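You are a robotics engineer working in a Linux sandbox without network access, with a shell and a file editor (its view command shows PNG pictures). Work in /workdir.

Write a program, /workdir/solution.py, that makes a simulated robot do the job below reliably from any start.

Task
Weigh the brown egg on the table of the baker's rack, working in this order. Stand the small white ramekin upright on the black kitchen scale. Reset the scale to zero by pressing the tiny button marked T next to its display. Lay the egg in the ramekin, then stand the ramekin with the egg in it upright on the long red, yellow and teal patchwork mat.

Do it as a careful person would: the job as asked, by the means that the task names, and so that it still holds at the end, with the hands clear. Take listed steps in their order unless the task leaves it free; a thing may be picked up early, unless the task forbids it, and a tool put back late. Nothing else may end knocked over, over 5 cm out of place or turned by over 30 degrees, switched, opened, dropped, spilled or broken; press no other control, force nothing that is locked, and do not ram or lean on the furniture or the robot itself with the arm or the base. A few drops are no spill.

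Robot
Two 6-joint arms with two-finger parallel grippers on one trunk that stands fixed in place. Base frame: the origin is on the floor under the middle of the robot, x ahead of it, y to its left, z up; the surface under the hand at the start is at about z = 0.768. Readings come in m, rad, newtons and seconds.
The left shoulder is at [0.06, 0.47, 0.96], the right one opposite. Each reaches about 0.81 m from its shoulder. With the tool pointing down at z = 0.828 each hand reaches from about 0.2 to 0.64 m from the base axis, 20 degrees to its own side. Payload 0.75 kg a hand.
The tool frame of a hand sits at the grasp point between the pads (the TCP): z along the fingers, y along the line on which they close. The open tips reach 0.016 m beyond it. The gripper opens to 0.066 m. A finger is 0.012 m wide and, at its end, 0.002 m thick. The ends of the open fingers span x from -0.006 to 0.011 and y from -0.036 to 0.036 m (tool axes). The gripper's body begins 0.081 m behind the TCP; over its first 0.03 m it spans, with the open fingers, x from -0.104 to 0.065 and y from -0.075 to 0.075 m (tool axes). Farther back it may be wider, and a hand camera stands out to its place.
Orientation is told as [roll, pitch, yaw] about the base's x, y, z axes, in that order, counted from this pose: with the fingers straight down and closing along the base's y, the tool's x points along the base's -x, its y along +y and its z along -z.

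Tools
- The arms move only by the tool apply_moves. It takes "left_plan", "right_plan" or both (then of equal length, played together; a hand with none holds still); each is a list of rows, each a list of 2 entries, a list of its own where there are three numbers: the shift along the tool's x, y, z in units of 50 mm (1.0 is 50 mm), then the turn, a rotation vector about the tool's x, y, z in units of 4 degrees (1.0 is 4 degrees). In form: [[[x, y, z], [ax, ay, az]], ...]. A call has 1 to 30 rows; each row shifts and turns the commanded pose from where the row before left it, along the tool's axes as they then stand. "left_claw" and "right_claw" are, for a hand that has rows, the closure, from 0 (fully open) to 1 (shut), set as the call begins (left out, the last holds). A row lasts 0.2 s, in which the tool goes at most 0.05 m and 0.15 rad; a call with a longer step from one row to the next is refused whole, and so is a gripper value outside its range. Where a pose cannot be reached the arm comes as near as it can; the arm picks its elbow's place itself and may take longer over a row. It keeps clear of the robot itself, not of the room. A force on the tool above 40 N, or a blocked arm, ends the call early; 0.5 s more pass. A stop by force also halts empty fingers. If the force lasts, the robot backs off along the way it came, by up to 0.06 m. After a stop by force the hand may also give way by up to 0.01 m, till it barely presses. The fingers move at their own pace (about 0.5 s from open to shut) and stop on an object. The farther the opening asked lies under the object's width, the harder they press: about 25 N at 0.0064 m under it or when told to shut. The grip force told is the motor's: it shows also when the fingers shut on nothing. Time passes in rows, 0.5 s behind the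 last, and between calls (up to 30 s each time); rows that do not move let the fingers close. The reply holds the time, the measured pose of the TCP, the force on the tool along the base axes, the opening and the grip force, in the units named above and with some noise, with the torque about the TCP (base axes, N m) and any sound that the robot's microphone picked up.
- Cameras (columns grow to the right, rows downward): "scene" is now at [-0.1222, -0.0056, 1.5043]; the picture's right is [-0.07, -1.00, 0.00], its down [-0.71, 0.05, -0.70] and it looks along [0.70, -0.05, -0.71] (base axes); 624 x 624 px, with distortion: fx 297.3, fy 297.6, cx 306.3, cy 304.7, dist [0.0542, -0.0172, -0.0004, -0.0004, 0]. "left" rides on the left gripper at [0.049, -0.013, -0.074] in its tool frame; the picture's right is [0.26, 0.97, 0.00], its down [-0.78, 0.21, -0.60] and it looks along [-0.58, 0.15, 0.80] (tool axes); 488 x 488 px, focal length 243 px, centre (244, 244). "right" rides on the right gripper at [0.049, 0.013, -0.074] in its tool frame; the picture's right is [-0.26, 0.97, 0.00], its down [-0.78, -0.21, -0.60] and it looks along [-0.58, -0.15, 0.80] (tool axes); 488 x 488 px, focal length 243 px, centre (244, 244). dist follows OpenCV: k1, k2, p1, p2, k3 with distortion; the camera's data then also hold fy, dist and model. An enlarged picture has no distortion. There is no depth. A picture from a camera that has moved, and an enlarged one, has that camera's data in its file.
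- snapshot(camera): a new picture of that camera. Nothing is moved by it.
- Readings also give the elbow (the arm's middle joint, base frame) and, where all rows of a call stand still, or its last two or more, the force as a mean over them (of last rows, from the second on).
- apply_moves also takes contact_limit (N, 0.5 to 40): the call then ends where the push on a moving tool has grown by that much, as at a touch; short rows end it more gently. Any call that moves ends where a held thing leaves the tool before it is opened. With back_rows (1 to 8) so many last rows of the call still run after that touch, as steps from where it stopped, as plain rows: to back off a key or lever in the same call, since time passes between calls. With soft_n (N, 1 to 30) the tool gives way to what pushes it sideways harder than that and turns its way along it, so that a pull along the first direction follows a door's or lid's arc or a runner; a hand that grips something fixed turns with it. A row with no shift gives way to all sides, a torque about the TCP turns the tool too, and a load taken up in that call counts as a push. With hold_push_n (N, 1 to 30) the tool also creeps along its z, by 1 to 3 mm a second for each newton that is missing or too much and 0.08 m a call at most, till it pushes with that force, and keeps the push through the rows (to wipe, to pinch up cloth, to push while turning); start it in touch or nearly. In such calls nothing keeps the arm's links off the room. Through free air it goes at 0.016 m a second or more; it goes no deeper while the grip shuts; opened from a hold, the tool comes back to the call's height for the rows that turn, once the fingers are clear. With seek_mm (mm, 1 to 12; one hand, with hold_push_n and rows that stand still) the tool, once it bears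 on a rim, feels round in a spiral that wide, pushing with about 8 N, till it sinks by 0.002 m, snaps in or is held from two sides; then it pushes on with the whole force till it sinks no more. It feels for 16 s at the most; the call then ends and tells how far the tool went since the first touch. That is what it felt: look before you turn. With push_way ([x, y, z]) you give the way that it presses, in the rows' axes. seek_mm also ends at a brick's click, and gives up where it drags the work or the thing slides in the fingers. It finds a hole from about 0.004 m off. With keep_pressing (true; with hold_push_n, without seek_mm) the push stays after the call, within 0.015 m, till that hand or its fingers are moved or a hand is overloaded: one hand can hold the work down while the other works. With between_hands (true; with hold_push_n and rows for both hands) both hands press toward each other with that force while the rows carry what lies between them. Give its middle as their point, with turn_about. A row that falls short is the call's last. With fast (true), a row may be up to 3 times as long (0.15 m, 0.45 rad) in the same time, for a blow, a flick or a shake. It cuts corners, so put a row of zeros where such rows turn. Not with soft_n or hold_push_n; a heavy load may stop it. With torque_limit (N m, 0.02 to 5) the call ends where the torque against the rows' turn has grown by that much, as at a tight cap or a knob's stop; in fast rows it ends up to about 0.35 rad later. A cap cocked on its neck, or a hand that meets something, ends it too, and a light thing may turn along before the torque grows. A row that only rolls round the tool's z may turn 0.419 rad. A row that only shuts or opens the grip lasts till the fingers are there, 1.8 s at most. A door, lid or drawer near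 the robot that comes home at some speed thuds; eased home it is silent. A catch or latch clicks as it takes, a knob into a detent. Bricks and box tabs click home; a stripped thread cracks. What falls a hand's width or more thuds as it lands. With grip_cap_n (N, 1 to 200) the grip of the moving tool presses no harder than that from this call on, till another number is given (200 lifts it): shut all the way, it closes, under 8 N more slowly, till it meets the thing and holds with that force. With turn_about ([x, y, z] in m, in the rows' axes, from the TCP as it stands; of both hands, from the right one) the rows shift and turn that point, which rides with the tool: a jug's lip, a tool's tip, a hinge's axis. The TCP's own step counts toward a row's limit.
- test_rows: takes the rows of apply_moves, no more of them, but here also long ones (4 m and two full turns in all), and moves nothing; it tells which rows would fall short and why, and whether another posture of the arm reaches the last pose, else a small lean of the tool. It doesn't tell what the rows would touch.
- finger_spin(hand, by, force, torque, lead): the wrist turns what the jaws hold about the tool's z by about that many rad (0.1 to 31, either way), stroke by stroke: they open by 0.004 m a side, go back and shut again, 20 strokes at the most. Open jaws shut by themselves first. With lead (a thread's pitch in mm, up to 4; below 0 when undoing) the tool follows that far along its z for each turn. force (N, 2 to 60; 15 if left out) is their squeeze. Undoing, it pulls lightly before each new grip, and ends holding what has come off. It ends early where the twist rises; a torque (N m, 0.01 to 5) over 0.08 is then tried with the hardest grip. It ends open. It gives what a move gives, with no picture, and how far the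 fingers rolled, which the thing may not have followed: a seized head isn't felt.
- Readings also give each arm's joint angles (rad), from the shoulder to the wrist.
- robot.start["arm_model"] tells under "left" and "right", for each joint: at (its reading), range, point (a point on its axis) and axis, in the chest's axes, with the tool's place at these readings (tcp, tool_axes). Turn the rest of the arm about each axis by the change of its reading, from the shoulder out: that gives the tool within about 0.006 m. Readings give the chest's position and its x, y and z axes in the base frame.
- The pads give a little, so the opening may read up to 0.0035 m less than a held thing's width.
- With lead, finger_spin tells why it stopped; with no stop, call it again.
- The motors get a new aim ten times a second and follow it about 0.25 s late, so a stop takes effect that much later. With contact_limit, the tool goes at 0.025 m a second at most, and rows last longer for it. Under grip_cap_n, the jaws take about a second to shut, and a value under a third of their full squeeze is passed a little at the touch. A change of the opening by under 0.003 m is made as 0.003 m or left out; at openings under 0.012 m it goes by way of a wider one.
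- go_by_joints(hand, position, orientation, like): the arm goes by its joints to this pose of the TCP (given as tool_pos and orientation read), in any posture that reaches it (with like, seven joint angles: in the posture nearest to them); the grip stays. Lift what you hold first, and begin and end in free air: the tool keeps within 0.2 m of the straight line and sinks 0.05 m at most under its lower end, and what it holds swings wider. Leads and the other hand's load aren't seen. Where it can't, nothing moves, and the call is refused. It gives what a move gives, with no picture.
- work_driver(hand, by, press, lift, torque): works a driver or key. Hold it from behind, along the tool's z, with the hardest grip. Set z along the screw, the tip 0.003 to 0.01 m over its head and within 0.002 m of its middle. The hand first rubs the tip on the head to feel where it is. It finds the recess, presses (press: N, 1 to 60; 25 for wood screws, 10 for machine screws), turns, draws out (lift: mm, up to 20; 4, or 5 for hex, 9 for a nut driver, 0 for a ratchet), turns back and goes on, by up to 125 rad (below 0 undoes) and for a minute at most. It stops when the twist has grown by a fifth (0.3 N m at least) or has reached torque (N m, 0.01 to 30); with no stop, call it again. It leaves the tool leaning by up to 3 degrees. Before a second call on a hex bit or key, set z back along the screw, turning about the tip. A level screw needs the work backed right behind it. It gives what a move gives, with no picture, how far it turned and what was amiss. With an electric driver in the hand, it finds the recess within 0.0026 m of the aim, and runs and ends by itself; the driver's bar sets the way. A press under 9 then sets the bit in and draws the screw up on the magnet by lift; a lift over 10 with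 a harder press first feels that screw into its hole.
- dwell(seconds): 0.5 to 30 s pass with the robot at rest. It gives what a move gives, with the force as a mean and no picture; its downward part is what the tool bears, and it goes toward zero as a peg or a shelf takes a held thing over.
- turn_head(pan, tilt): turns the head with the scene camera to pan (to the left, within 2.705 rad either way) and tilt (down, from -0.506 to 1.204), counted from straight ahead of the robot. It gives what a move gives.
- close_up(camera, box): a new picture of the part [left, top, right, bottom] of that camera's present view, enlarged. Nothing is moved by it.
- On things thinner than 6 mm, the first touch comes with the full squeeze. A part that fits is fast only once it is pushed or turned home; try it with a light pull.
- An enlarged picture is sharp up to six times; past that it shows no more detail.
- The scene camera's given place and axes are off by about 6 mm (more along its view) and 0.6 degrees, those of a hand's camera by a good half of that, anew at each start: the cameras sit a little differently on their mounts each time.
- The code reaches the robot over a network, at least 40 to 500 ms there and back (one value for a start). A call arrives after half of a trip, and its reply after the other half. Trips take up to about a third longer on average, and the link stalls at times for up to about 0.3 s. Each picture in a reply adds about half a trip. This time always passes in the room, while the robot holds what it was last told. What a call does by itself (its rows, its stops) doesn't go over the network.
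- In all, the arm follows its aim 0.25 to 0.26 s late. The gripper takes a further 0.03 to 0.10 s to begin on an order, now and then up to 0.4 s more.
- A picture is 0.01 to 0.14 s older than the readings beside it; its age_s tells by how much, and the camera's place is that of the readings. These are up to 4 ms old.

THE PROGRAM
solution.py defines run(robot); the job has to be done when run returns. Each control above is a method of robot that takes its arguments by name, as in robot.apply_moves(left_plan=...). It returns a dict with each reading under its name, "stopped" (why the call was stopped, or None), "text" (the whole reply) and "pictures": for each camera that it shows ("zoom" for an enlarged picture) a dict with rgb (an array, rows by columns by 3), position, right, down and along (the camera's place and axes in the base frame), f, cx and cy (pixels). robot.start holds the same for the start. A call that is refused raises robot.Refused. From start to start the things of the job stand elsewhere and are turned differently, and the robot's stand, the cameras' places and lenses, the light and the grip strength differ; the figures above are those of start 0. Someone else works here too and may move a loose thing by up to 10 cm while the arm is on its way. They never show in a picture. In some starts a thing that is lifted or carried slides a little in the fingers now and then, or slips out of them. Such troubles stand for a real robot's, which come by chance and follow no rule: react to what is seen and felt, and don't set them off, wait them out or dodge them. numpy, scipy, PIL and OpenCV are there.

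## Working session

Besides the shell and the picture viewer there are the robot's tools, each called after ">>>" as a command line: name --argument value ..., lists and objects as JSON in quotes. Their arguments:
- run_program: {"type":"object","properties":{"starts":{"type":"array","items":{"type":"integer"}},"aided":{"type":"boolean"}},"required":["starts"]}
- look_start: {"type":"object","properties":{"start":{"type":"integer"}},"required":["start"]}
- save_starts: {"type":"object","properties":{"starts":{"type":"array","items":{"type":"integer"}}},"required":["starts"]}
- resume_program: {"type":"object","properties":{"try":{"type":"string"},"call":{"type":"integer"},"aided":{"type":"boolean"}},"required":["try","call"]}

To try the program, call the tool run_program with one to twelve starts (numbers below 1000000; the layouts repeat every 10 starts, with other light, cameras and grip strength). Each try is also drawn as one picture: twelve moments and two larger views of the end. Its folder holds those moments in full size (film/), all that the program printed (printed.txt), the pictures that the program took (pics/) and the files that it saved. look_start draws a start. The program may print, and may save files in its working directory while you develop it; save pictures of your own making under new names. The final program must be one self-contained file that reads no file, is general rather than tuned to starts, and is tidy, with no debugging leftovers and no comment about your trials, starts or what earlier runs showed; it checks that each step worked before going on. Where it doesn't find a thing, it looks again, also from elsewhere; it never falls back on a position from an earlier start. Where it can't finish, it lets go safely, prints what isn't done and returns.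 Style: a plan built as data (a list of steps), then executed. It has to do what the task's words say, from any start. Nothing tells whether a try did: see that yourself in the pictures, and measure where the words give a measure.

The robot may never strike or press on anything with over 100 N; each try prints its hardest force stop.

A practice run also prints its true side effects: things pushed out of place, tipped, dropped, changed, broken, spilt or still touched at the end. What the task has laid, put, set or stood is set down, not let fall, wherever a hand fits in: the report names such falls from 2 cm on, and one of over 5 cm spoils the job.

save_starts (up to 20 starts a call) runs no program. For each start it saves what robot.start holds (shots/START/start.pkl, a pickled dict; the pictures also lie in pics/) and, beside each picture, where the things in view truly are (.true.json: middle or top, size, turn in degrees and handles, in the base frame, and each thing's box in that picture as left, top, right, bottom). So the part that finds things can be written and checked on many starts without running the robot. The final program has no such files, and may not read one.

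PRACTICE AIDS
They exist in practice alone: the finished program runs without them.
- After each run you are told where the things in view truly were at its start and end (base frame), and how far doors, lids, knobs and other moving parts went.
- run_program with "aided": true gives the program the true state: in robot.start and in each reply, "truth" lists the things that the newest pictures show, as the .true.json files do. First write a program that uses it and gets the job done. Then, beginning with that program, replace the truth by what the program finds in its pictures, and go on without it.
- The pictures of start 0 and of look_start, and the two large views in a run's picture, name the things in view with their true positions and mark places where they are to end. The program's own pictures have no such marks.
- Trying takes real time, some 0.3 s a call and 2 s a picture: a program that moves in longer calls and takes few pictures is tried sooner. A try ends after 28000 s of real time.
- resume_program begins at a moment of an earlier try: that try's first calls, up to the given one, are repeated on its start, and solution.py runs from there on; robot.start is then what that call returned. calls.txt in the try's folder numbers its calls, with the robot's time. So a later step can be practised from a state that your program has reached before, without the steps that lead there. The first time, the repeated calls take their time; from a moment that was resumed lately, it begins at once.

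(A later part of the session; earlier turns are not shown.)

```bash
cd /workdir && cat src/2_vision.py
```

```text
# ---------------------------------------------------------------------------- seeing

class View:
    """A picture, the pose of its camera, and the part of it that the fingers leave free."""

    def __init__(self, picture, camera=None):
        self.camera = camera or self.told_pose(picture)
        self.f, self.centre = picture["f"], np.array([picture["cx"], picture["cy"]])
        self.rgb = cv2.GaussianBlur(np.asarray(picture["rgb"], np.float32), (0, 0), 0.8)
        self.free = np.zeros(self.rgb.shape[:2], np.uint8)
        self.free[3:-3, 3:-3] = 1

    @staticmethod
    def told_pose(picture):
        axes = np.array([picture["right"], picture["down"], picture["along"]], float).T
        return Pose(np.array(picture["position"], float), Rotation.from_matrix(axes).as_matrix())

    def pixels(self, points, camera=None):
        local = (camera or self.camera).local(points)
        return self.centre + self.f * local[..., :2] / np.maximum(local[..., 2:], 0.005)

    def depth(self, points):
        return self.camera.local(points)[..., 2]

    def hits(self, pixels, origin, normal):
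        """Where the rays through the pixels meet a plane."""
        rays = np.c_[(pixels - self.centre) / self.f, np.ones(len(pixels))] @ self.camera.R.T
        return self.camera.p + rays * ((origin - self.camera.p) @ normal / (rays @ normal))[:, None]

    def colours(self, pixels):
        where = [pixels[..., 1] - 0.5, pixels[..., 0] - 0.5]
        return np.stack([map_coordinates(self.rgb[..., c], where, order=1, mode="nearest")
                         for c in range(3)], -1)

    def shows(self, pixels):
        return map_coordinates(self.free, [pixels[..., 1] - 0.5, pixels[..., 0] - 0.5], order=0) > 0

    def cover(self, points):
        hull = cv2.convexHull(self.pixels(points).astype(np.int32))
        cv2.fillConvexPoly(self.free, hull, 0)
        cv2.polylines(self.free, [hull], True, 0, 9)


def tones(rgb):
    """Brightness, and redness and blueness as logarithms of their ratio to green."""
    red, green, blue = np.moveaxis(np.log(rgb + 4), -1, 0)
    return rgb.mean(-1), red - green, blue - green


def tinted(darkest, redness, blueness):
    """A test for the colours within these bounds."""
    def test(rgb):
        bright, red, blue = tones(rgb)
        return ((bright > darkest) & (red > redness[0]) & (red < redness[1])
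                & (blue > blueness[0]) & (blue < blueness[1]))
    return test


EGG_BROWN = tinted(40, (0.08, 0.50), (-0.45, -0.05))
CHINA_WHITE = tinted(55, (-0.04, 0.16), (-0.22, 0.06))
DISPLAY_GREEN = tinted(70, (-0.13, 0.05), (-0.16, 0.05))
ANY_LIGHT = tinted(70, (-2, 2), (-2, 2))
MAT_YELLOW = tinted(90, (0.0, 0.24), (-1.5, -0.36))
MAT_RED = tinted(70, (0.42, 2.0), (-0.35, 0.1))
PINE = tinted(35, (0.26, 0.60), (-1.2, -0.45))


def contrast(inner, outer):
    """How clearly a colour stands out from a darker or differently tinted one, from 0 to 1."""
    (bright, red, blue), (bright_out, red_out, blue_out) = tones(inner), tones(outer)
    lighter = np.maximum(np.log((bright + 4) / (bright_out + 4)), 0)
    return np.minimum(length(np.stack([lighter / 0.5, (red - red_out) / 0.14,
                                       (blue - blue_out) / 0.14], -1)), 1)


def find_edges(view, pixels, normals, reach, accepts):
    """Look along each normal for the strongest step from a light, accepted colour to another.

    Returns the places, and for each whether there is such a step.
    """
    offsets = np.arange(-reach - 2.5, reach + 2.6, 0.5)
    line = pixels[:, None] + normals[:, None] * offsets[:, None]
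    rgb = view.colours(line)
    step = rgb[:, 3:-7] - rgb[:, 7:-3]
    strength = length(np.stack([np.maximum(step.mean(-1), 0), 1.5 * (step[..., 0] - step[..., 1]),
                                1.5 * (step[..., 2] - step[..., 1])], -1))
    peaks = np.zeros(strength.shape, bool)
    peaks[:, 1:-1] = (strength[:, 1:-1] >= strength[:, :-2]) & (strength[:, 1:-1] > strength[:, 2:])
    usable = peaks & accepts(rgb[:, :-10]) & view.shows(line[:, 5:-5])
    usable &= strength > 4 + 0.03 * rgb[:, :-10].mean(-1)
    nearness = 1 - 0.5 * (offsets[5:-5] / reach) ** 2
    best = np.clip((usable * np.sqrt(strength) * nearness).argmax(1), 1, strength.shape[1] - 2)
    rows = np.arange(len(pixels))
    before, peak, after = (strength[rows, best + i] for i in (-1, 0, 1))
    fine = np.clip(0.25 * (before - after) / np.minimum(before - 2 * peak + after, -1e-6), -0.25, 0.25)
    return pixels + normals * (offsets[best + 5] + fine)[:, None], usable[rows, best]


class Edges(NamedTuple):
    """Points of a model's outline, and the edges of a picture that were matched to them."""
    points: np.ndarray
    pixels: np.ndarray
    normals: np.ndarray

    def misses(self, view, pose, camera=None):
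        return np.sum((view.pixels(pose(self.points), camera) - self.pixels) * self.normals, 1)


class Sighting(NamedTuple):
    pose: Pose
    visible: float
    support: float


class Thing:
    """A thing with a convex outline and a colour; pose is None until it has been seen."""
    name = ""
    hull = holes = colour = middle = None
    rests_at = TABLE_Z
    yaws = (0.0,)
    band = 0.004
    blur = 1.2

    def __init__(self):
        self.pose = None

    def outline(self, view, pose):
        """Points along the outline in the thing's own axes, and their normals in the picture."""
        points, normals = [], []
        for cloud, sign, count in [(self.hull, 1, 64)] + [(hole, -1, 32) for hole in self.holes or ()]:
            pixels = view.pixels(pose(cloud))
            order = cv2.convexHull(pixels.astype(np.float32), returnPoints=False)[:, 0]
            sides = pixels[np.roll(order, -1)] - pixels[order]
            run = np.r_[0, np.cumsum(length(sides))]
            at = (np.arange(count) + 0.5) / count * run[-1]
            i = np.clip(np.searchsorted(run, at) - 1, 0, len(order) - 1)
            share = ((at - run[i]) / np.maximum(length(sides[i]), 1e-9))[:, None]
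            points.append(cloud[order[i]] * (1 - share) + cloud[np.roll(order, -1)[i]] * share)
            normals.append(sign * unit(sides[i][:, ::-1] * [1, -1]))
        return np.vstack(points), np.vstack(normals)

    @staticmethod
    def unhidden(view, points, others):
        sight = points[:, None] + unit(view.camera.p - points)[:, None] * np.arange(0.002, 0.09, 0.003)[:, None]
        clear = view.shows(view.pixels(points)) & (view.depth(points) > 0.02)
        for other in others:
            clear &= other.distance(sight).min(1) > 0.0005
        return clear

    def edges(self, view, pose, reach, others=()):
        """The matched edges, the share of the outline that is in view, and how many points that is."""
        points, normals = self.outline(view, pose)
        clear = self.unhidden(view, pose(points), others)
        pixels, found = find_edges(view, view.pixels(pose(points)), normals, reach, type(self).colour)
        keep = clear & found
        return Edges(points[keep], pixels[keep], normals[keep]), clear.mean(), clear.sum()

    def refine(self, view, pose, spread, others=()):
        """Fit the outline to the picture, within about spread (three shifts, three turns)."""
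        first = max(1.5 * self.band * view.f / view.depth(pose.p), 4)
        change = np.zeros(6)
        for reach in np.geomspace(first, 2.5, 5):
            edges, _, _ = self.edges(view, pose.nudged(change), reach, others)
            if len(edges.points) < 10:
                return Sighting(pose, 0, 0)
            change, _ = robust_fit(lambda values: edges.misses(view, pose.nudged(values)), change,
                                   np.diag(1 / np.square(spread)), max(reach / 3, self.blur))
        return self.judge(view, pose.nudged(change), others)

    def judge(self, view, pose, others=()):
        edges, visible, count = self.edges(view, pose, 2 * self.blur + 1, others)
        agreement = np.exp(-0.5 * (edges.misses(view, pose) / self.blur) ** 2).sum()
        return Sighting(pose, visible, agreement / max(count, 1))

    def likeness(self, view, model, places):
        """For each place, how well the picture there matches the outline that the model pose has."""
        points, normals = self.outline(view, model)
        anchor = model(self.middle)
        shape = (view.pixels(model(points)) - view.pixels(anchor))[:64:2] * view.depth(anchor)
        across = normals[:64:2] * self.band * view.f
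        anchors = places + (anchor - model.p)
        centres, depths = view.pixels(anchors)[:, None], view.depth(anchors)[:, None, None]
        inner, outer = centres + (shape - across) / depths, centres + (shape + across) / depths
        shown = view.shows(inner) & view.shows(outer)
        inside = view.colours(inner)
        fits = shown * type(self).colour(inside) * contrast(inside, view.colours(outer))
        return fits.sum(1) / np.maximum(shown.sum(1) + 3, 16)

    def spot(self, view, models, places, spread, others=()):
        """The best sighting of the thing at any of the places, turned like one of the models."""
        places = places[view.depth(places) > 0.04]
        if not len(places) or view.depth(models[0].p) < 0.04:
            return None
        scores = np.array([self.likeness(view, model, places) for model in models])
        sightings = []
        while len(sightings) < 4 and scores.max() > 0.4:
            m, i = np.unravel_index(scores.argmax(), scores.shape)
            scores[:, length(places - places[i]) < 0.02] = 0
            sighting = self.best_turn(view, Pose(places[i], models[m].R), spread, others)
            sightings.append(sighting)
            if self.credible(view, sighting, others) and sighting.support > 0.75:
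                break
        sightings = [s for s in sightings if self.credible(view, s, others)]
        return max(sightings, key=lambda s: s.support * min(s.visible, 0.8), default=None)

    def best_turn(self, view, pose, spread, others):
        return self.refine(view, pose, spread, others)

    def credible(self, view, sighting, others):
        return sighting.visible > 0.3 and sighting.support > 0.55

    def search(self, view, area, others=()):
        """Look for the thing anywhere in an area (a grid of x and y), resting at its height."""
        places = np.c_[area, np.full(len(area), self.rests_at)]
        near = view.pixels(places + self.middle)
        colour = cv2.dilate(type(self).colour(view.rgb).astype(np.uint8), np.ones((15, 15)))
        places = places[map_coordinates(colour * view.free, near[:, ::-1].T, order=0) > 0]
        middle = np.r_[area.mean(0), self.rests_at]
        return self.spot(view, [Pose(middle, turn(yaw * Z)) for yaw in self.yaws], places,
                         [0.02, 0.02, 0.01, 0.001, 0.001, 1.0], others)

    def track(self, view, reach, spread, others=()):
        """Look for the thing within reach of where it is thought to be."""
        across = np.arange(-reach, reach + 1e-6, 0.003)
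        along = unit(self.pose.p - view.camera.p)
        side = unit(np.cross(along, view.camera.R[:, 1]))
        steps = grid(across, across, [-reach / 2, 0, reach / 2])
        places = self.pose.p + steps @ [side, np.cross(along, side), along]
        return self.spot(view, [self.pose], places, spread, others)

    def coloured_share(self, view, pose, points, others):
        points = pose(points)
        clear = self.unhidden(view, points, others)
        return type(self).colour(view.colours(view.pixels(points)))[clear].sum() / max(clear.sum(), 1)


class Ramekin(Thing):
    """Its origin is the middle of its base."""
    name = "ramekin"
    hull = np.vstack([circle(RAMEKIN_R, 0.0), circle(RAMEKIN_R, RAMEKIN_H - 0.001)])
    holes = [circle(RAMEKIN_INNER_R, RAMEKIN_H)]
    colour = CHINA_WHITE
    middle = RAMEKIN_H / 2 * Z

    def distance(self, points):
        local = self.pose.local(points)
        section = np.stack([length(local[..., :2]), local[..., 2]], -1)
        return np.minimum(box_distance(section, [RAMEKIN_INNER_R, 0], [RAMEKIN_R, RAMEKIN_H]),
                          box_distance(section, [-1, 0], [RAMEKIN_R, RAMEKIN_FLOOR]))

    def credible(self, view, sighting, others):
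        rim = circle((RAMEKIN_R + RAMEKIN_INNER_R) / 2, RAMEKIN_H)
        return (sighting.visible > 0.25 and sighting.support > 0.45
                and self.coloured_share(view, sighting.pose, rim, others) > 0.8)


class Egg(Thing):
    """Its origin is its middle, and its x points to the pointed end."""
    name = "egg"
    hull = np.vstack([circle(EGG_B * np.sqrt(1 - t * t) * (1 - EGG_TAPER * t), EGG_A * t, 32)[:, [2, 0, 1]]
                      for t in np.cos(np.linspace(0, np.pi, 29))])
    colour = EGG_BROWN
    middle = np.zeros(3)
    rests_at = TABLE_Z + EGG_B
    yaws = np.arange(0, 180, 45) * DEG

    def distance(self, points):
        local = self.pose.local(points)
        axis = np.clip(local[..., :1], EGG_B - EGG_A, EGG_A - EGG_B) * X
        return length(local - axis) - EGG_B

    def best_turn(self, view, pose, spread, others):
        """Where the heading is open, try both ends and a crosswise lie."""
        yaws = (0, np.pi, np.pi / 2, -np.pi / 2) if spread[5] > 0.5 else (0,)
        tries = [self.refine(view, Pose(pose.p, turn(yaw * Z) @ pose.R), spread, others) for yaw in yaws]
        return max(tries, key=lambda sighting: sighting.support)

    def credible(self, view, sighting, others):
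        crown = sighting.pose.local(sighting.pose.p + 0.6 * self.hull[::7] + 0.006 * Z)
        return (super().credible(view, sighting, others)
                and self.coloured_share(view, sighting.pose, crown, others) > 0.8)


class Scale(Thing):
    """It is known by its display, whose middle is its origin."""
    name = "scale"
    hull = rectangle(DISPLAY_HALF)
    colour = DISPLAY_GREEN
    middle = np.zeros(3)
    rests_at = TABLE_Z + SCALE_H
    yaws = np.arange(-90, 90, 15) * DEG
    band = 0.003

    def distance(self, points):
        return box_distance(self.pose.local(points) - SCALE_MIDDLE,
                            np.r_[-SCALE_HALF, -SCALE_H], np.r_[SCALE_HALF, 0])

    def button_mark(self, view, pose):
        """How much lighter the letter on the button is than the glass round it."""
        spot = np.c_[grid(*[np.linspace(-0.005, 0.005, 11)] * 2), np.zeros(121)]
        letter, glass = (view.colours(view.pixels(pose(BUTTON + points))).mean(-1)
                         for points in (spot, circle(0.014)))
        return np.percentile(letter, 92) / (np.percentile(glass, 80) + 4)

    def best_turn(self, view, pose, spread, others):
        """Where the heading is open, the button tells which way round the scale stands."""
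        sighting = self.refine(view, pose, spread, others)
        if spread[5] < 0.5:
            return sighting
        ways = [sighting.pose, sighting.pose.nudged(np.pi * np.r_[0, 0, 0, Z])]
        pose = max(ways, key=lambda way: self.button_mark(view, way))
        return Sighting(pose, sighting.visible, sighting.support * (self.button_mark(view, pose) > 1.4))

    def glyphs(self, view):
        """The characters on the display from left to right, as masks; None if it is hidden."""
        rows, columns = np.arange(0.0105, -0.0105, -0.0003), np.arange(0.028, -0.028, -0.0003)
        pixels = view.pixels(self.pose(np.c_[grid(rows, columns), np.zeros(len(rows) * len(columns))]))
        face = view.colours(pixels).mean(-1).reshape(len(rows), -1)
        paper, ink = np.percentile(face, [70, 2])
        dark = face < (paper + ink) / 2
        if not view.shows(pixels).all() or ink > 0.7 * paper or dark.mean() > 0.4:
            return None
        count, labels, stats, _ = cv2.connectedComponentsWithStats(dark.astype(np.uint8))
        marks = sorted((stats[i].tolist(), i) for i in range(1, count) if stats[i, cv2.CC_STAT_AREA] > 40)
        return [labels[top:top + height, left:left + width] == i for (left, top, width, height, _), i in marks]

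    def reads_zero(self, view):
        """Whether the display shows a lone 0 before the unit; None if it can't be read."""
        glyphs = self.glyphs(view)
        if glyphs is None or len(glyphs) < 2:
            return None
        height, width = glyphs[0].shape
        if len(glyphs) > 2 or not 1.15 * width < height:
            return False
        waist = glyphs[0][height * 3 // 10:height * 7 // 10]
        return bool(not waist[:, width // 2].any() and waist[:, :width // 2].any(1).all()
                    and waist[:, width // 2:].any(1).all())


class Mat(Thing):
    """Its origin is the middle of its top, and its x points from the red patch to the yellow one."""
    name = "mat"
    hull = rectangle(MAT_HALF)
    colour = ANY_LIGHT
    rests_at = TABLE_Z + MAT_H
    band = 0.016
    blur = 2.5

    def find(self, view, others=()):
        patches = []
        for colour in (MAT_YELLOW, MAT_RED):
            share = cv2.blur(colour(view.rgb).astype(np.float32), (9, 9))
            blobs = [view.hits(blob, self.rests_at * Z, Z) for blob in blobs_of(share > 0.5, 150)]
            patches.append([blob.mean(0) for blob in blobs if 0.02 < blob.std(0).max() < 0.05])
        sightings = []
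        for yellow, red in product(*patches):
            if 0.08 < length(yellow - red) < 0.15:
                guess = Pose(0.78 * yellow + 0.22 * red, turn(heading(yellow - red) * Z))
                sightings.append(self.refine(view, guess, [0.03, 0.03, 1e-4, 1e-4, 1e-4, 0.2], others))
        return max((s for s in sightings if s.support > 0.45), key=lambda s: s.support, default=None)

    def margin(self, points):
        """How far a ramekin standing at the points is from overhanging the mat."""
        return -box_distance(self.pose.local(points)[..., :2], -MAT_HALF, MAT_HALF) - RAMEKIN_R


class Rack:
    """The bread box, the shelf above it and the posts, counted from the box's near left corner."""
    name = "bread box"
    parts = [([0, -BREAD_BOX_SIZE[1], 0], [BREAD_BOX_SIZE[0], 0, BREAD_BOX_SIZE[2]]),
             ([-0.015, -0.47, SHELF_Z - TABLE_Z], [0.40, 0.45, 1.0]),
             ([-0.03, 0.41, 0], [0.40, 0.45, 1.0]),
             ([0.33, -0.47, 0], [0.40, 0.45, 1.0])]
    table = ([-0.22, -0.50], [0.33, 0.41])

    def __init__(self):
        self.pose = None

    def find(self, view):
        """The lower edge of the box's door gives its front, and the pine's left end its side."""
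        pine = cv2.morphologyEx(PINE(view.rgb).astype(np.uint8), cv2.MORPH_OPEN, np.ones((3, 3)))
        blobs = blobs_of(cv2.morphologyEx(pine, cv2.MORPH_CLOSE, np.ones((7, 7))), 3000)
        if not blobs:
            return None
        blob = max(blobs, key=len)
        columns = np.unique(blob[:, 0])
        columns = columns[len(columns) // 8:len(columns) * 6 // 10]
        lowest = np.array([[u, blob[blob[:, 0] == u, 1].max()] for u in columns])
        sill = view.hits(lowest, (TABLE_Z + 0.015) * Z, Z)[:, :2].astype(np.float32)
        dx, dy, x, y = cv2.fitLine(sill, cv2.DIST_L1, 0, 1e-3, 1e-3)[:, 0]
        front = Pose(np.array([x, y, TABLE_Z]), turn(wrap(np.arctan2(dy, dx) + np.pi / 2, np.pi) * Z))
        face = front.local(view.hits(blob, front.p, front.R[:, 0]))
        left, right = np.percentile(face[face[:, 2] < BREAD_BOX_SIZE[2], 1], [99.7, 0.3])
        if not 0.25 < left - right < 0.55:
            return None
        return Sighting(Pose(front(np.array([-0.008, left + 0.004, 0])), front.R), 1, 1)

    def distance(self, points):
        local = self.pose.local(points)
        return np.min([box_distance(local, np.array(low), np.array(high)) for low, high in self.parts], 0)

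    def table_margin(self, points):
        return -box_distance(self.pose.local(points)[..., :2], *np.array(self.table))


def blobs_of(mask, least):
    """The pixels of each connected part of a mask that has at least so many."""
    count, labels, stats, _ = cv2.connectedComponentsWithStats(mask.astype(np.uint8))
    return [np.argwhere(labels == i)[:, ::-1] + 0.5 for i in range(1, count)
            if stats[i, cv2.CC_STAT_AREA] >= least]
```

```bash
cd /workdir && for f in dev/base.py dev/kin.py dev/vis.py dev/geo.py dev/mont.py t.py; do echo "#### $f"; cat $f; done
```

```text
#### dev/base.py
import numpy as np, pickle, os, time
from scipy.spatial.transform import Rotation as Rot
R0=np.diag([-1.,1,-1])
def meas(r,h):
    return np.array(r[h+'_tool_pos']), Rot.from_euler('xyz',r[h+'_orientation']).as_matrix()@R0
def ori(roll=0,pitch=0,yaw=0):
    return Rot.from_euler('xyz',[roll,pitch,yaw],degrees=True).as_matrix()@R0
def rows(p0,R0_,p1,R1,step=0.03,ang=0.12,tail=0):
    rv=Rot.from_matrix(R0_.T@R1).as_rotvec()
    n=max(1,int(np.ceil(max(np.linalg.norm(p1-p0)/step,np.linalg.norm(rv)/ang))))
    out=[];R=R0_
    for i in range(n):
        out.append([(R.T@(p1-p0)/n/0.05).tolist(),(np.degrees(rv/n)/4).tolist()])
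        R=R@Rot.from_rotvec(rv/n).as_matrix()
    return out+[[[0,0,0],[0,0,0]]]*tail
class Dev:
    def __init__(s,robot):
        s.robot=robot; s.last=robot.start; s.log=[('start',None,robot.start)]
        s.cmd={h:meas(robot.start,h) for h in('left','right')}
    def call(s,name,**k):
        r=getattr(s.robot,name)(**k); s.log.append((name,k,r))
        if 'left_tool_pos' in r: s.last=r
        return r
    def go(s,h,p,R,claw=None,step=0.03,tail=0,**k):
        p=np.array(p,float)
        rs=rows(*s.cmd[h],p,R,step=step,tail=tail)
        while rs:
            kk=dict(k); kk[h+'_plan']=rs[:30]; rs=rs[30:]
            if claw is not None: kk[h+'_claw']=claw
            r=s.call('apply_moves',**kk)
        s.cmd[h]=(p,R)
        pm,Rm=meas(r,h)
        print(len(s.log)-1,'go',h,p.round(4),'err mm',((pm-p)*1000).round(1),'deg',np.degrees(Rot.from_matrix(Rm@R.T).as_rotvec()).round(2),'F',r[h+'_force'],'w',r[h+'_gripper_width'],r[h+'_finger_force'],'t',r['time'],r['stopped'],list(r['pictures']))
        return r
    def save(s):
        pickle.dump(s.log,open('log.pkl','wb'))
#### dev/kin.py
class Kin:
    """Closed-form kinematics of a waist-shoulder-elbow arm with a three-axis wrist."""
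    def __init__(s,start,h):
        m=start['arm_model'][h]; P=np.array(m['point'])+start['chest position']; q=m['at']
        s.S=P[1]; s.L1=np.linalg.norm(P[3]-P[1]); s.L2=np.linalg.norm(P[5]-P[3])
        s.L3=np.linalg.norm(np.array(m['tcp'])+start['chest position']-P[5])
    def fk(s,q):
        az,a1,a2,r,p,w=q
        Rz=Rot.from_euler('z',az).as_matrix()
        E=s.S+Rz@[s.L1*np.sin(a1),0,s.L1*np.cos(a1)]
        F=Rz@Rot.from_euler('y',a1+a2).as_matrix()
        R=F@Rot.from_euler('ZYZ',[r,p,w]).as_matrix()
        return E+F[:,2]*s.L2+R[:,2]*s.L3,R
    def ik(s,p,R):
        d=p-R[:,2]*s.L3-s.S; D=np.linalg.norm(d)
        a2=np.arccos(np.clip((D*D-s.L1**2-s.L2**2)/(2*s.L1*s.L2),-1,1))
        a1=np.arctan2(np.hypot(d[0],d[1]),d[2])-np.arctan2(s.L2*np.sin(a2),s.L1+s.L2*np.cos(a2))
        az=np.arctan2(d[1],d[0])
        F=Rot.from_euler('ZY',[az,a1+a2]).as_matrix()
        return np.r_[az,a1,a2,Rot.from_matrix(F.T@R).as_euler('ZYZ')]
def tilted(az,tilt,spin=0):
    return Rot.from_euler('ZY',[az,-tilt],degrees=True).as_matrix()@R0@Rot.from_euler('z',spin,degrees=True).as_matrix()
#### dev/vis.py
import pickle, json, sys, time, glob
from PIL import Image
sys.path.insert(0,'/workdir/dev')
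from mont import mont
def load_src():
    return ''.join(open(f).read() for f in sorted(glob.glob('/workdir/src/*.py')))
def draw(view,items):
    im=np.clip(view.rgb,0,255).astype(np.uint8).copy()
    for th,pose,col in items:
        pts,_=th.outline(view,pose)
        for u in view.pixels(pose(pts)):
            if abs(u).max()<3000: cv2.circle(im,(int(u[0]),int(u[1])),1,col,-1)
    return im
#### dev/geo.py
import numpy as np, cv2, pickle, json
from scipy.spatial.transform import Rotation as Rot
def axes(p): return np.array([p['right'],p['down'],p['along']]).T
def project(p,X,pos=None,A=None):
    A=axes(p) if A is None else A; pos=p['position'] if pos is None else pos
    c=(np.asarray(X,float)-pos)@A
    x=c[...,0]/c[...,2]; y=c[...,1]/c[...,2]
    if 'dist' in p:
        k1,k2,p1,p2,k3=p['dist']; r2=x*x+y*y; g=1+k1*r2+k2*r2*r2+k3*r2**3
        x,y=x*g+2*p1*x*y+p2*(r2+2*x*x), y*g+p1*(r2+2*y*y)+2*p2*x*y
    return np.stack([p['cx']+p['f']*x,p['cy']+p.get('fy',p['f'])*y],-1)
def rays(p,uv):
    uv=np.asarray(uv,float).reshape(-1,1,2)
    K=np.array([[p['f'],0,p['cx']],[0,p.get('fy',p['f']),p['cy']],[0,0,1]])
    n=cv2.undistortPoints(uv,K,np.array(p.get('dist',np.zeros(5)),float)).reshape(-1,2)
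    return np.c_[n,np.ones(len(n))]@axes(p).T
def onplane(p,uv,z):
    d=rays(p,uv); return p['position']+d*((z-p['position'][2])/d[:,2])[:,None]
def ortho(p,x0,x1,y0,y1,z,res):
    xs=np.arange(x1,x0,-res); ys=np.arange(y1,y0,-res)
    X=np.stack(list(np.meshgrid(xs,ys,indexing='ij'))+[np.full((len(xs),len(ys)),z)],-1)
    uv=project(p,X).astype(np.float32)-0.5
    return cv2.remap(p['rgb'],uv[...,0],uv[...,1],cv2.INTER_CUBIC)
def pics(run):
    L=pickle.load(open(run+'/log.pkl','rb')); out=[]
    last=L[0][2]
    for i,(n,k,r) in enumerate(L):
        if 'left_tool_pos' in r: last=r
        for c,p in r.get('pictures',{}).items(): out.append((i,c,k,p,last))
    return out
#### dev/mont.py
import sys
from PIL import Image, ImageDraw
def mont(files,out,cols=3,size=488):
    rows=(len(files)+cols-1)//cols
    W=Image.new('RGB',(size*cols,size*rows))
    for i,f in enumerate(files):
        im=Image.open(f).convert('RGB') if isinstance(f,str) else Image.fromarray(f)
        s=size/max(im.size); im=im.resize((int(im.size[0]*s),int(im.size[1]*s)),Image.LANCZOS)
        if isinstance(f,str): ImageDraw.Draw(im).text((3,3),f.split('/')[-1],fill=(255,255,0))
        W.paste(im,((i%cols)*size,(i//cols)*size))
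    W.save(out)
if __name__=='__main__':
    mont(sys.argv[4:],sys.argv[1],int(sys.argv[2]),int(sys.argv[3]))
#### t.py
exec(open('dev/vis.py').read()); exec(load_src())
np.set_printoptions(suppress=True,linewidth=200,precision=1)
ims=[]
def undist(p,box):
    l,t,r,b=box; k=624/(r-l); K=np.array([[p['f'],0,p['cx']-.5],[0,p['fy'],p['cy']-.5],[0,0,1]])
    q=dict(p); q['f']=p['f']*k; q['cx']=(p['cx']-l)*k; q['cy']=(p['cy']-t)*k
    m=cv2.initUndistortRectifyMap(K,np.array(p['dist']),None,np.array([[q['f'],0,q['cx']-.5],[0,q['f'],q['cy']-.5],[0,0,1]]),(624,624),cv2.CV_32FC1)
    q['rgb']=cv2.remap(p['rgb'],*m,cv2.INTER_CUBIC); return q
for s in range(0,40,2):
    st=pickle.load(open(f'shots/{s}/start.pkl','rb')); p=st['pictures']['scene']
    T={t['name']:t for t in json.load(open(f'shots/{s}/pics/000_scene.true.json'))['things']}
    v0=View(p); u=v0.pixels(np.array([0.5,0.12,0.78])); v=View(undist(p,[u[0]-100,u[1]-100,u[0]+100,u[1]+100]))
    area=grid(np.arange(0.25,0.85,0.004),np.arange(-0.15,0.42,0.004)); line=f'{s} '; items=[]; t0=time.time()
    for th,tr in ((Ramekin(),np.array(T['ramekin']['centre'])-0.0175*Z),(Egg(),T['hen egg']['centre']),(Scale(),np.array(T['kitchen scale']['centre'])+[-0.0865,0,0.009])):
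        g=th.search(v,area)
        if g: 
            q=v.hits(v.pixels(g.pose.p[None]),th.rests_at*Z,Z)[0]
            line+=f"| {th.name} {(q-tr)[:2]*1000} dz {(g.pose.p[2]-th.rests_at)*1000:.0f} {g.support:.2f} "+(f"{wrap(g.pose.yaw-T['hen egg']['yaw']*DEG)/DEG:.0f} " if th.name=='egg' else ''); items.append((th,g.pose,(0,255,0)))
            if th.name=='scale': th.pose=g.pose; line+=f'{g.pose.yaw/DEG:.0f} {th.reads_zero(v)}'
        else: line+=f'| {th.name} NONE '
    print(line,round(time.time()-t0,1)); ims.append(draw(v,items))
```

```bash
cd /workdir && cat dev/fit0.py dev/fing.py; sed -n '/^def run/,$p' solution.py; cat start0/pics/000_scene.json; cat shots/0/pics/000_scene.true.json | head -c 2500; ls runs/003_start6/pics; nproc; free -g
```

```text
import sys; sys.path.insert(0,'dev')
from geo import *
from scipy.optimize import least_squares
from scipy.ndimage import map_coordinates
exec(open('dev/base.py').read()); exec(open('dev/kin.py').read())
def ring(r,z,n=72):
    a=np.linspace(0,2*np.pi,n,endpoint=False); return np.c_[r*np.cos(a),r*np.sin(a),np.full(n,z)]
def egg_pts(a=0.028,b=0.0212,k=0.1):
    t=np.cos(np.linspace(0,np.pi,31)); r=b*np.sqrt(1-t*t)*(1-k*t)
    ph=np.linspace(0,2*np.pi,36,endpoint=False)
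    return np.stack([np.repeat(a*t,36),np.outer(r,np.cos(ph)).ravel(),np.outer(r,np.sin(ph)).ravel()],1)
def place(P,c,yaw): return P@Rot.from_euler('z',yaw).as_matrix().T+c
def models(T,g):
    ram=np.array(T['ramekin']['centre']); ram[2]=0.77
    sc=np.array(T['kitchen scale']['centre']); sc[2]=0.788
    M={}
    M['ram']=np.vstack([ring(g['r'],g['ht']),ring(g['rb'],g['hb'])])+ram
    M['egg']=place(egg_pts(g['a'],g['b'],g['k']),T['hen egg']['centre'],np.radians(T['hen egg']['yaw']))
    M['disp']=np.array([[g['dx']+i*g['dw'],j*g['dl'],0.0003] for i in(-1,1) for j in(-1,1)])+sc
    return M
G=dict(r=0.036,ht=0.034,rb=0.036,hb=0.0,a=0.028,b=0.0212,k=0.1,dx=-0.0865,dw=0.0122,dl=0.030)
def cam(p,tcp,x):
    R=Rot.from_rotvec(x[3:6]).as_matrix()
    return tcp+x[:3]+R@(p['position']-tcp), R@axes(p)
def outline(uv,n):
    h=cv2.convexHull(uv.astype(np.float32))[:,0].astype(float); e=np.roll(h,-1,0)-h; l=np.linalg.norm(e,axis=1)
    s=np.r_[0,np.cumsum(l)]; t=(np.arange(n)+0.5)/n*s[-1]; i=np.searchsorted(s,t)-1
    P=h[i]+e[i]*((t-s[i])/l[i])[:,None]; N=np.c_[e[i,1],-e[i,0]]/l[i,None]
    if np.mean(np.sum((P-h.mean(0))*N,1))<0: N=-N
    return P,N
def fmask():
    m=np.ones((488,488),np.uint8)
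    cv2.fillPoly(m,[np.array([[0,185],[172,165],[176,200],[20,488],[0,488]]),np.array([[315,202],[488,270],[488,488],[355,488],[305,235]])],0); return m
def edges(Y,P,N,R,mask):
    s=np.arange(-R,R+0.01,0.5); Q=P[:,None]+N[:,None]*s[None,:,None]
    v=map_coordinates(Y,[Q[...,1]-0.5,Q[...,0]-0.5],order=1,mode='nearest'); g=v[:,:-2]-v[:,2:]
    ok=map_coordinates(mask,[Q[...,1]-0.5,Q[...,0]-0.5],order=0,cval=0)[:,1:-1]>0
    g=g*ok; i=np.clip(g.argmax(1),1,g.shape[1]-2); k=np.arange(len(P)); a,b,c=g[k,i-1],g[k,i],g[k,i+1]
    off=s[i+1]+0.5*0.5*(a-c)/np.minimum(a-2*b+c,-1e-6)
    good=(b>6)&ok[k,i-1]&ok[k,i+1]&(b>=a)&(b>=c)&ok[:,len(s)//2-1]
    return (P+N*off[:,None])[good],N[good]
def resid(p,pos,A,M,obs):
    out=[]
    for n,(P,N) in obs.items():
        uv=project(p,M[n],pos,A); out.append(np.sum(P*N,1)-(uv@N.T).max(0))
    return np.concatenate(out)
def solve(p,tcp,M,x0,mask):
    Y=cv2.GaussianBlur(p['rgb'].astype(np.float32).mean(2),(0,0),0.8); x=x0.copy()
    for R in (25,16,10,6,4,3,3):
        pos,A=cam(p,tcp,x); obs={}
        for n,X in M.items():
            if ((X-pos)@A)[:,2].min()<0.02: continue
            P,N=edges(Y,*outline(project(p,X,pos,A),80),R,mask)
            if len(P)>12: obs[n]=(P,N)
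        if not obs: return x,obs,None,None
        f=lambda x: np.r_[resid(p,*cam(p,tcp,x),M,obs),(x-x0)/np.r_[[0.03]*3,[0.15]*3]]
        s=least_squares(f,x,loss='cauchy',f_scale=max(R/6,0.5),x_scale=np.r_[[0.01]*3,[0.05]*3]); x=s.x
    return x,obs,np.median(abs(s.fun)),np.sqrt(np.diag(np.linalg.inv(s.jac.T@s.jac)))
if __name__=='__main__':
  np.set_printoptions(suppress=True,linewidth=200); allobs=[]
  for run in sys.argv[1:]:
    L=pickle.load(open(run+'/log.pkl','rb')); T={t['name']:t for t in L[0][2]['truth']}; K=Kin(L[0][2],'left')
    M=models(T,G); x0=np.zeros(6); ims=[]
    for i,c,k,p,l in pics(run):
        if c!='left' or l['left_gripper_width']<0.06: continue
        tcp,R=meas(l,'left')
        x,obs,med,sd=solve(p,tcp,M,x0,fmask())
        if med is None: continue
        print(i,K.ik(tcp,R).round(2),(x[:3]*1000).round(1),np.degrees(x[3:]).round(2),'tool',np.degrees(R.T@x[3:]).round(1),{n:len(o[0]) for n,o in obs.items()},round(med,2),np.degrees(sd[3:]).round(1))
        if len(obs)>1 and med<0.5: x0=x; allobs.append((run,p,tcp,x,obs,T))
        im=p['rgb'].copy()
        for n,X in M.items():
            cv2.polylines(im,[outline(project(p,X,*cam(p,tcp,x)),80)[0].astype(np.int32)],True,(0,255,0))
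            cv2.polylines(im,[outline(project(p,X),80)[0].astype(np.int32)],True,(255,0,0))
        ims.append(im)
    from mont import mont; mont(ims[:12],'m0.png',4,400)
  pickle.dump(allobs,open('allobs.pkl','wb'))
import sys; sys.path.insert(0,'dev')
from fit0 import *
np.set_printoptions(suppress=True,linewidth=200,precision=4)
def toolcam(p,l):
    t,R=meas(l,'left'); q=dict(p); q['position']=R.T@(p['position']-t)
    for k in('right','down','along'): q[k]=R.T@p[k]
    return q
D=[]
for s in (0,5,13,27):
    for i,c,k,p,l in pics(f'runs/004_start{s}'):
        if c=='zoom' and k['camera']=='left': D.append((s,toolcam(p,l),l['left_gripper_width']))
N=[toolcam(p,l) for s in (0,5,13,27) for i,c,k,p,l in pics(f'runs/004_start{s}') if c=='left']
pos0=np.mean([p['position'] for p in N],0); A0=np.mean([axes(p) for p in N],0); print(pos0,A0,np.std([p['position'] for p in N],0))
print([ (D[0][1]['rgb'].shape,D[0][1]['f'],D[0][1]['cx'],D[0][1]['cy'])])
def segs(g,w):
    out=[]
    for sg in(-1,1):
        P=lambda x,y,z:np.array([x,sg*(w/2+y),z])
        A=P(g[0],0,g[1]); B=P(g[2],g[8],g[3]); 
        out+=[(A,B),(B,B+0.02*np.array([g[4],sg*g[5],-1])),(A+0.02*np.array([g[6],sg*g[7],-1])+[0,sg*g[9],0],A+[0,sg*g[9],0])]
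    return out
def camx(x): return pos0+x[:3],Rot.from_rotvec(x[3:]).as_matrix()@A0
if __name__=='__main__':
    p=D[0][1]; k=488/560
    for uv,y in(([[99,222],[99,274],[0,228],[45,375]],-0.033),([[448,310],[428,351],[560,370],[450,480]],0.033)):
        d=rays(p,np.array(uv)*k); print(p['position']+d*((y-p['position'][1])/d[:,1])[:,None])
    from PIL import Image
    a=[cv2.resize(D[j][1]['rgb'][y:y+110,x:x+110],(440,440),interpolation=cv2.INTER_CUBIC) for j,x,y in((0,20,165),(0,340,245),(5,90,165),(5,280,225))]
    Image.fromarray((255*(np.hstack(a)/255)**0.6).astype(np.uint8)).save('m0.png')
def run(robot):
    d=Dev(robot); K=Kin(robot.start,'left')
    try:
        d.go('right',[0.26,-0.42,1.02],ori())
        R=tilted(0,-26)
        d.go('left',[0.225,0.12,0.99],R)
        for cl in (0,0.25,0.5,0.75,1):
            d.go('left',[0.225,0.12,0.99],R,claw=cl,tail=4)
            d.call('snapshot',camera='left')
            if cl in (0,0.5): d.call('close_up',camera='left',box=[110,70,370,330])
        p=robot.start['pictures']['scene']
        def zoom(X,w):
            c=(np.array(X)-p['position'])@np.array([p['right'],p['down'],p['along']]).T
            u=p['cx']+p['f']*c[0]/c[2]; v=p['cy']+p['f']*c[1]/c[2]
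            d.call('close_up',camera='scene',box=[int(u-w),int(v-w),int(u+w),int(v+w)])
        if robot.start['left_tool_pos'][0]==0.3092:
            d.go('left',[0.30,-0.05,0.98],tilted(-90,0,0)@Rot.from_euler('y',0).as_matrix(),claw=0.5)
            zoom([0.30,-0.03,1.05],70)
            R=ori(pitch=45); d.go('left',[0.22,-0.0,1.0],R,claw=0.5)
            zoom(np.array([0.22,0,1.0])-R[:,2]*0.06,70)
            R=R@Rot.from_euler('z',90,degrees=True).as_matrix(); d.go('left',[0.22,-0.0,1.0],R,claw=0.5)
            zoom(np.array([0.22,0,1.0])-R[:,2]*0.06,70)
    finally:
        d.save()
{"position": [-0.1222, -0.0056, 1.5043], "right": [-0.066, -0.9978, 0.0], "down": [-0.711, 0.0471, -0.7016], "along": [0.7001, -0.0463, -0.7126], "f": 297.3, "cx": 306.3, "cy": 304.7, "fy": 297.6, "dist": [0.0542, -0.0172, -0.0004, -0.0004, 0], "model": "radial", "age_s": 0.048}{"time_s": 0.0, "things": [{"name": "ramekin", "centre": [0.506, 0.101, 0.787], "size": [0.072, 0.072, 0.035], "yaw": -1.0, "tilt": 0, "foot_top_z": [0.77, 0.805], "box": [246, 310, 271, 335]}, {"name": "kitchen scale pan", "top": [0.538, 0.26, 0.788], "size": [0.146, 0.14], "yaw": -90.0}, {"name": "kitchen scale tare button", "centre": [0.434, 0.205, 0.789], "handles": [[0.434, 0.205, 0.791]], "moves": "slides", "axis": [0.0, 0.0, -1.0], "now": -0.0, "shut_open": [0.0, 0.002], "box": [219, 340, 225, 344]}, {"name": "hen egg", "centre": [0.595, 0.117, 0.791], "size": [0.056, 0.043, 0.042], "yaw": -16.0, "tilt": 0, "foot_top_z": [0.77, 0.812], "box": [248, 294, 262, 309]}, {"name": "quilted table mat", "centre": [0.481, -0.183, 0.773], "corners": [[0.413, 0.058, 0.773], [0.414, -0.419, 0.773], [0.552, -0.424, 0.773], [0.551, 0.052, 0.773]], "top_z": 0.775, "own_corners": [[0.552, -0.424, 0.773], [0.551, 0.052, 0.773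], [0.413, 0.058, 0.773], [0.414, -0.419, 0.773]], "lies_open": 1.0, "box": [272, 305, 431, 349]}, {"name": "bread box door", "centre": [0.614, -0.165, 0.882], "handles": [[0.602, -0.165, 0.948]], "moves": "turns", "axis": [0.0, -1.0, 0.0], "pivot": [0.59, -0.165, 0.788], "now": -0.0, "shut_open": [0.0, 92.0], "box": [278, 241, 406, 302]}, {"name": "kitchen scale", "centre": [0.52, 0.26, 0.779], "size": [0.17, 0.22, 0.018], "yaw": -90.0, "tilt": 0, "foot_top_z": [0.77, 0.788], "box": [173, 296, 238, 353]}, {"name": "blue canning jar", "centre": [0.665, -0.2, 1.181], "size": [0.08, 0.078, 0.11], "yaw": 90.0, "tilt": 0, "foot_top_z": [1.126, 1.236], "box": [344, 142, 378, 197]}]}000_left.json
000_left.png
000_right.json
000_right.png
000_scene.json
000_scene.png
005_left.json
005_left.png
006_zoom.json
006_zoom.png
007_scene.json
007_scene.png
008_zoom.json
008_zoom.png
010_left.json
010_left.png
012_left.json
012_left.png
015_left.json
015_left.png
017_left.json
017_left.png
019_left.json
019_left.png
022_left.json
022_left.png
024_left.json
024_left.png
026_left.json
026_left.png
029_left.json
029_left.png
031_left.json
031_left.png
033_left.json
033_left.png
036_left.json
036_left.png
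044_left.json
044_left.png
049_left.json
049_left.png
057_left.json
057_left.png
063_left.json
063_left.png
071_left.json
071_left.png
077_left.json
077_left.png
082_left.json
082_left.png
084_left.json
084_left.png
085_zoom.json
085_zoom.png
2
               total        used        free      shared  buff/cache   available
Mem:               3           0           3           0           0           3
Swap:              0           0           0
```

View /workdir/start0/pics/000_scene.png

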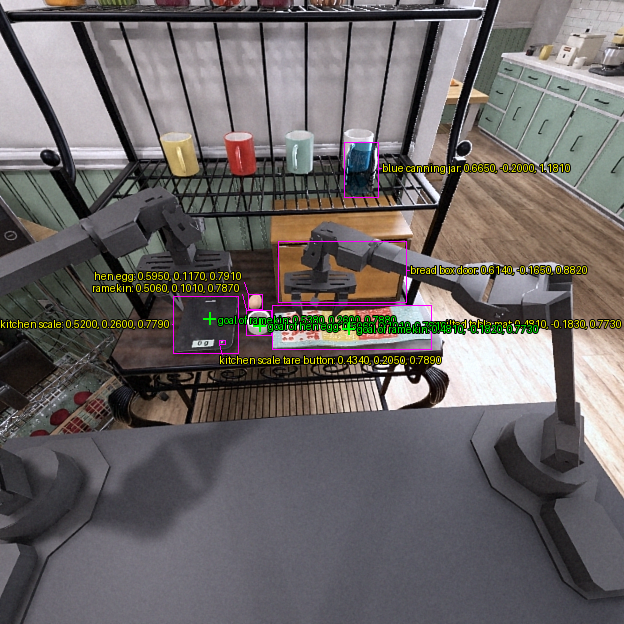

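```bash
cd /workdir && python3 - <<'E'
import pickle,numpy as np
np.set_printoptions(suppress=True,linewidth=200,precision=3)
L=pickle.load(open('runs/003_start6/log.pkl','rb'))
s=L[0][2]; print([k for k in s]); m=s['arm_model']['left']
for k in m: print(k,np.array(m[k]).tolist())
for n,k,r in L[1:8]: print(n,{a:(b if not a.endswith('plan') else len(b)) for a,b in k.items()},[a for a in r if not a.startswith(('left','right'))], {c:{a:(b if a!='rgb' else b.shape) for a,b in p.items()} for c,p in r['pictures'].items()} if n=='close_up' else '')
print(L[2][2]['text'][:900])
E
```

```text
['stopped', 'text', 'time', 'left_tool_pos', 'left_orientation', 'left_force', 'left_wrist_torque', 'left_gripper_width', 'left_finger_force', 'left_joint angles', 'left_elbow', 'right_tool_pos', 'right_orientation', 'right_force', 'right_wrist_torque', 'right_gripper_width', 'right_finger_force', 'right_joint angles', 'right_elbow', 'chest position', 'chest axes', 'head pan, tilt', 'truth', 'pictures', 'arm_model']
at [0.90007, 0.26285, 0.0, 1.33937, 0.0007, 1.55317, 0.89762]
range [[-3.05433, 3.05433], [-1.81514, 1.22173], [0.0, 0.0], [0.03491, 3.10669], [-3.05433, 3.05433], [-1.8326, 2.19911], [-3.05433, 3.05433]]
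point [[0.06, 0.47, -0.048], [0.06, 0.47, 0.0], [0.06, 0.47, 0.0], [0.1442, 0.3639, 0.2742], [0.2684, 0.2073, 0.268], [0.3305, 0.129, 0.2649], [0.3296, 0.1301, 0.1601]]
axis [[0.0, 0.0, -1.0], [0.7834, 0.6215, 0.0], [0.0, 0.0, 0.0], [0.7834, 0.6215, 0.0], [-0.6212, 0.783, 0.0313], [0.7834, 0.6216, -0.0006], [0.009, -0.0104, 0.9999]]
slides [False, False, False, False, False, False, False]
tcp [0.3288, 0.1311, 0.0651]
tool_axes [[-1.0, 0.0015, 0.0083], [0.0016, 0.9999, 0.0104], [-0.0082, 0.0104, -0.9999]]
apply_moves {'right_plan': 6} ['stopped', 'text', 'time', 'chest position', 'chest axes', 'head pan, tilt', 'truth', 'pictures'] 
apply_moves {'left_plan': 7} ['stopped', 'text', 'time', 'chest position', 'chest axes', 'head pan, tilt', 'truth', 'pictures', 'cmd'] 
apply_moves {'left_plan': 5} ['stopped', 'text', 'time', 'chest position', 'chest axes', 'head pan, tilt', 'truth', 'pictures', 'cmd'] 
snapshot {'camera': 'left'} ['stopped', 'text', 'taken', 'truth', 'pictures'] 
close_up {'camera': 'left', 'box': [110, 80, 370, 340]} ['stopped', 'text', '1.88 times; it has an f, cx and cy of its own', 'truth', 'pictures'] {'zoom': {'position': array([0.233, 0.323, 1.07 ]), 'right': array([0.109, 0.989, 0.098]), 'down': array([ 0.966, -0.128,  0.223]), 'along': array([ 0.233,  0.07 , -0.97 ]), 'f': 456.6, 'cx': 251.5, 'cy': 307.8, 'age_s': 0.032, 'rgb': (488, 488, 3)}}
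snapshot {'camera': 'scene'} ['stopped', 'text', 'taken', 'truth', 'pictures'] 
close_up {'camera': 'scene', 'box': [173, 206, 313, 346]} ['stopped', 'text', '4.48 times; it has an f, cx and cy of its own', 'truth', 'pictures'] {'zoom': {'position': array([-0.133, -0.014,  1.491]), 'right': array([-0.186, -0.983,  0.   ]), 'down': array([-0.805,  0.153, -0.574]), 'along': array([ 0.563, -0.107, -0.819]), 'f': 1366.8, 'cx': 592.4, 'cy': 439.2, 'age_s': 0.033, 'rgb': (624, 624, 3)}}
time: 4.1
left_tool_pos: [0.2714, 0.2978, 0.9982]
left_orientation: [0.004, 0.007, 0.0]
left_force: [9.7, -10.2, 3.3]
left_wrist_torque: [0.32, 0.21, 0.0]
left_gripper_width: 0.066
left_finger_force: 0.1
left_joint angles: [0.682, -0.255, 0.0, 2.053, 0.002, 1.353, 0.682]
left_elbow: [0.0461, 0.481, 1.2648]
right_tool_pos: [0.2612, -0.2982, 1.0178]
right_orientation: [0.002, 0.0, 0.0]
right_force: [8.5, 9.0, 1.9]
right_wrist_torque: [0.07, -0.21, 0.0]
right_gripper_width: 0.066
right_finger_force: 0.0
right_joint angles: [0.707, -0.302, 0.0, 2.028, 0.0, 1.414, 0.707]
right_elbow: [0.036, -0.4908, 1.2639]
left joints allow a turn about the tool's z of: [3.665, -2.269]
chest position: [-0.0002, -0.0001, 0.9601]
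chest axes: [[1.0, 0.0, 0.0], [0.0, 1.0, 0.0], [0.0, 0.0, 1.0]]
head pan, tilt: [-0.187, 0.96]
```

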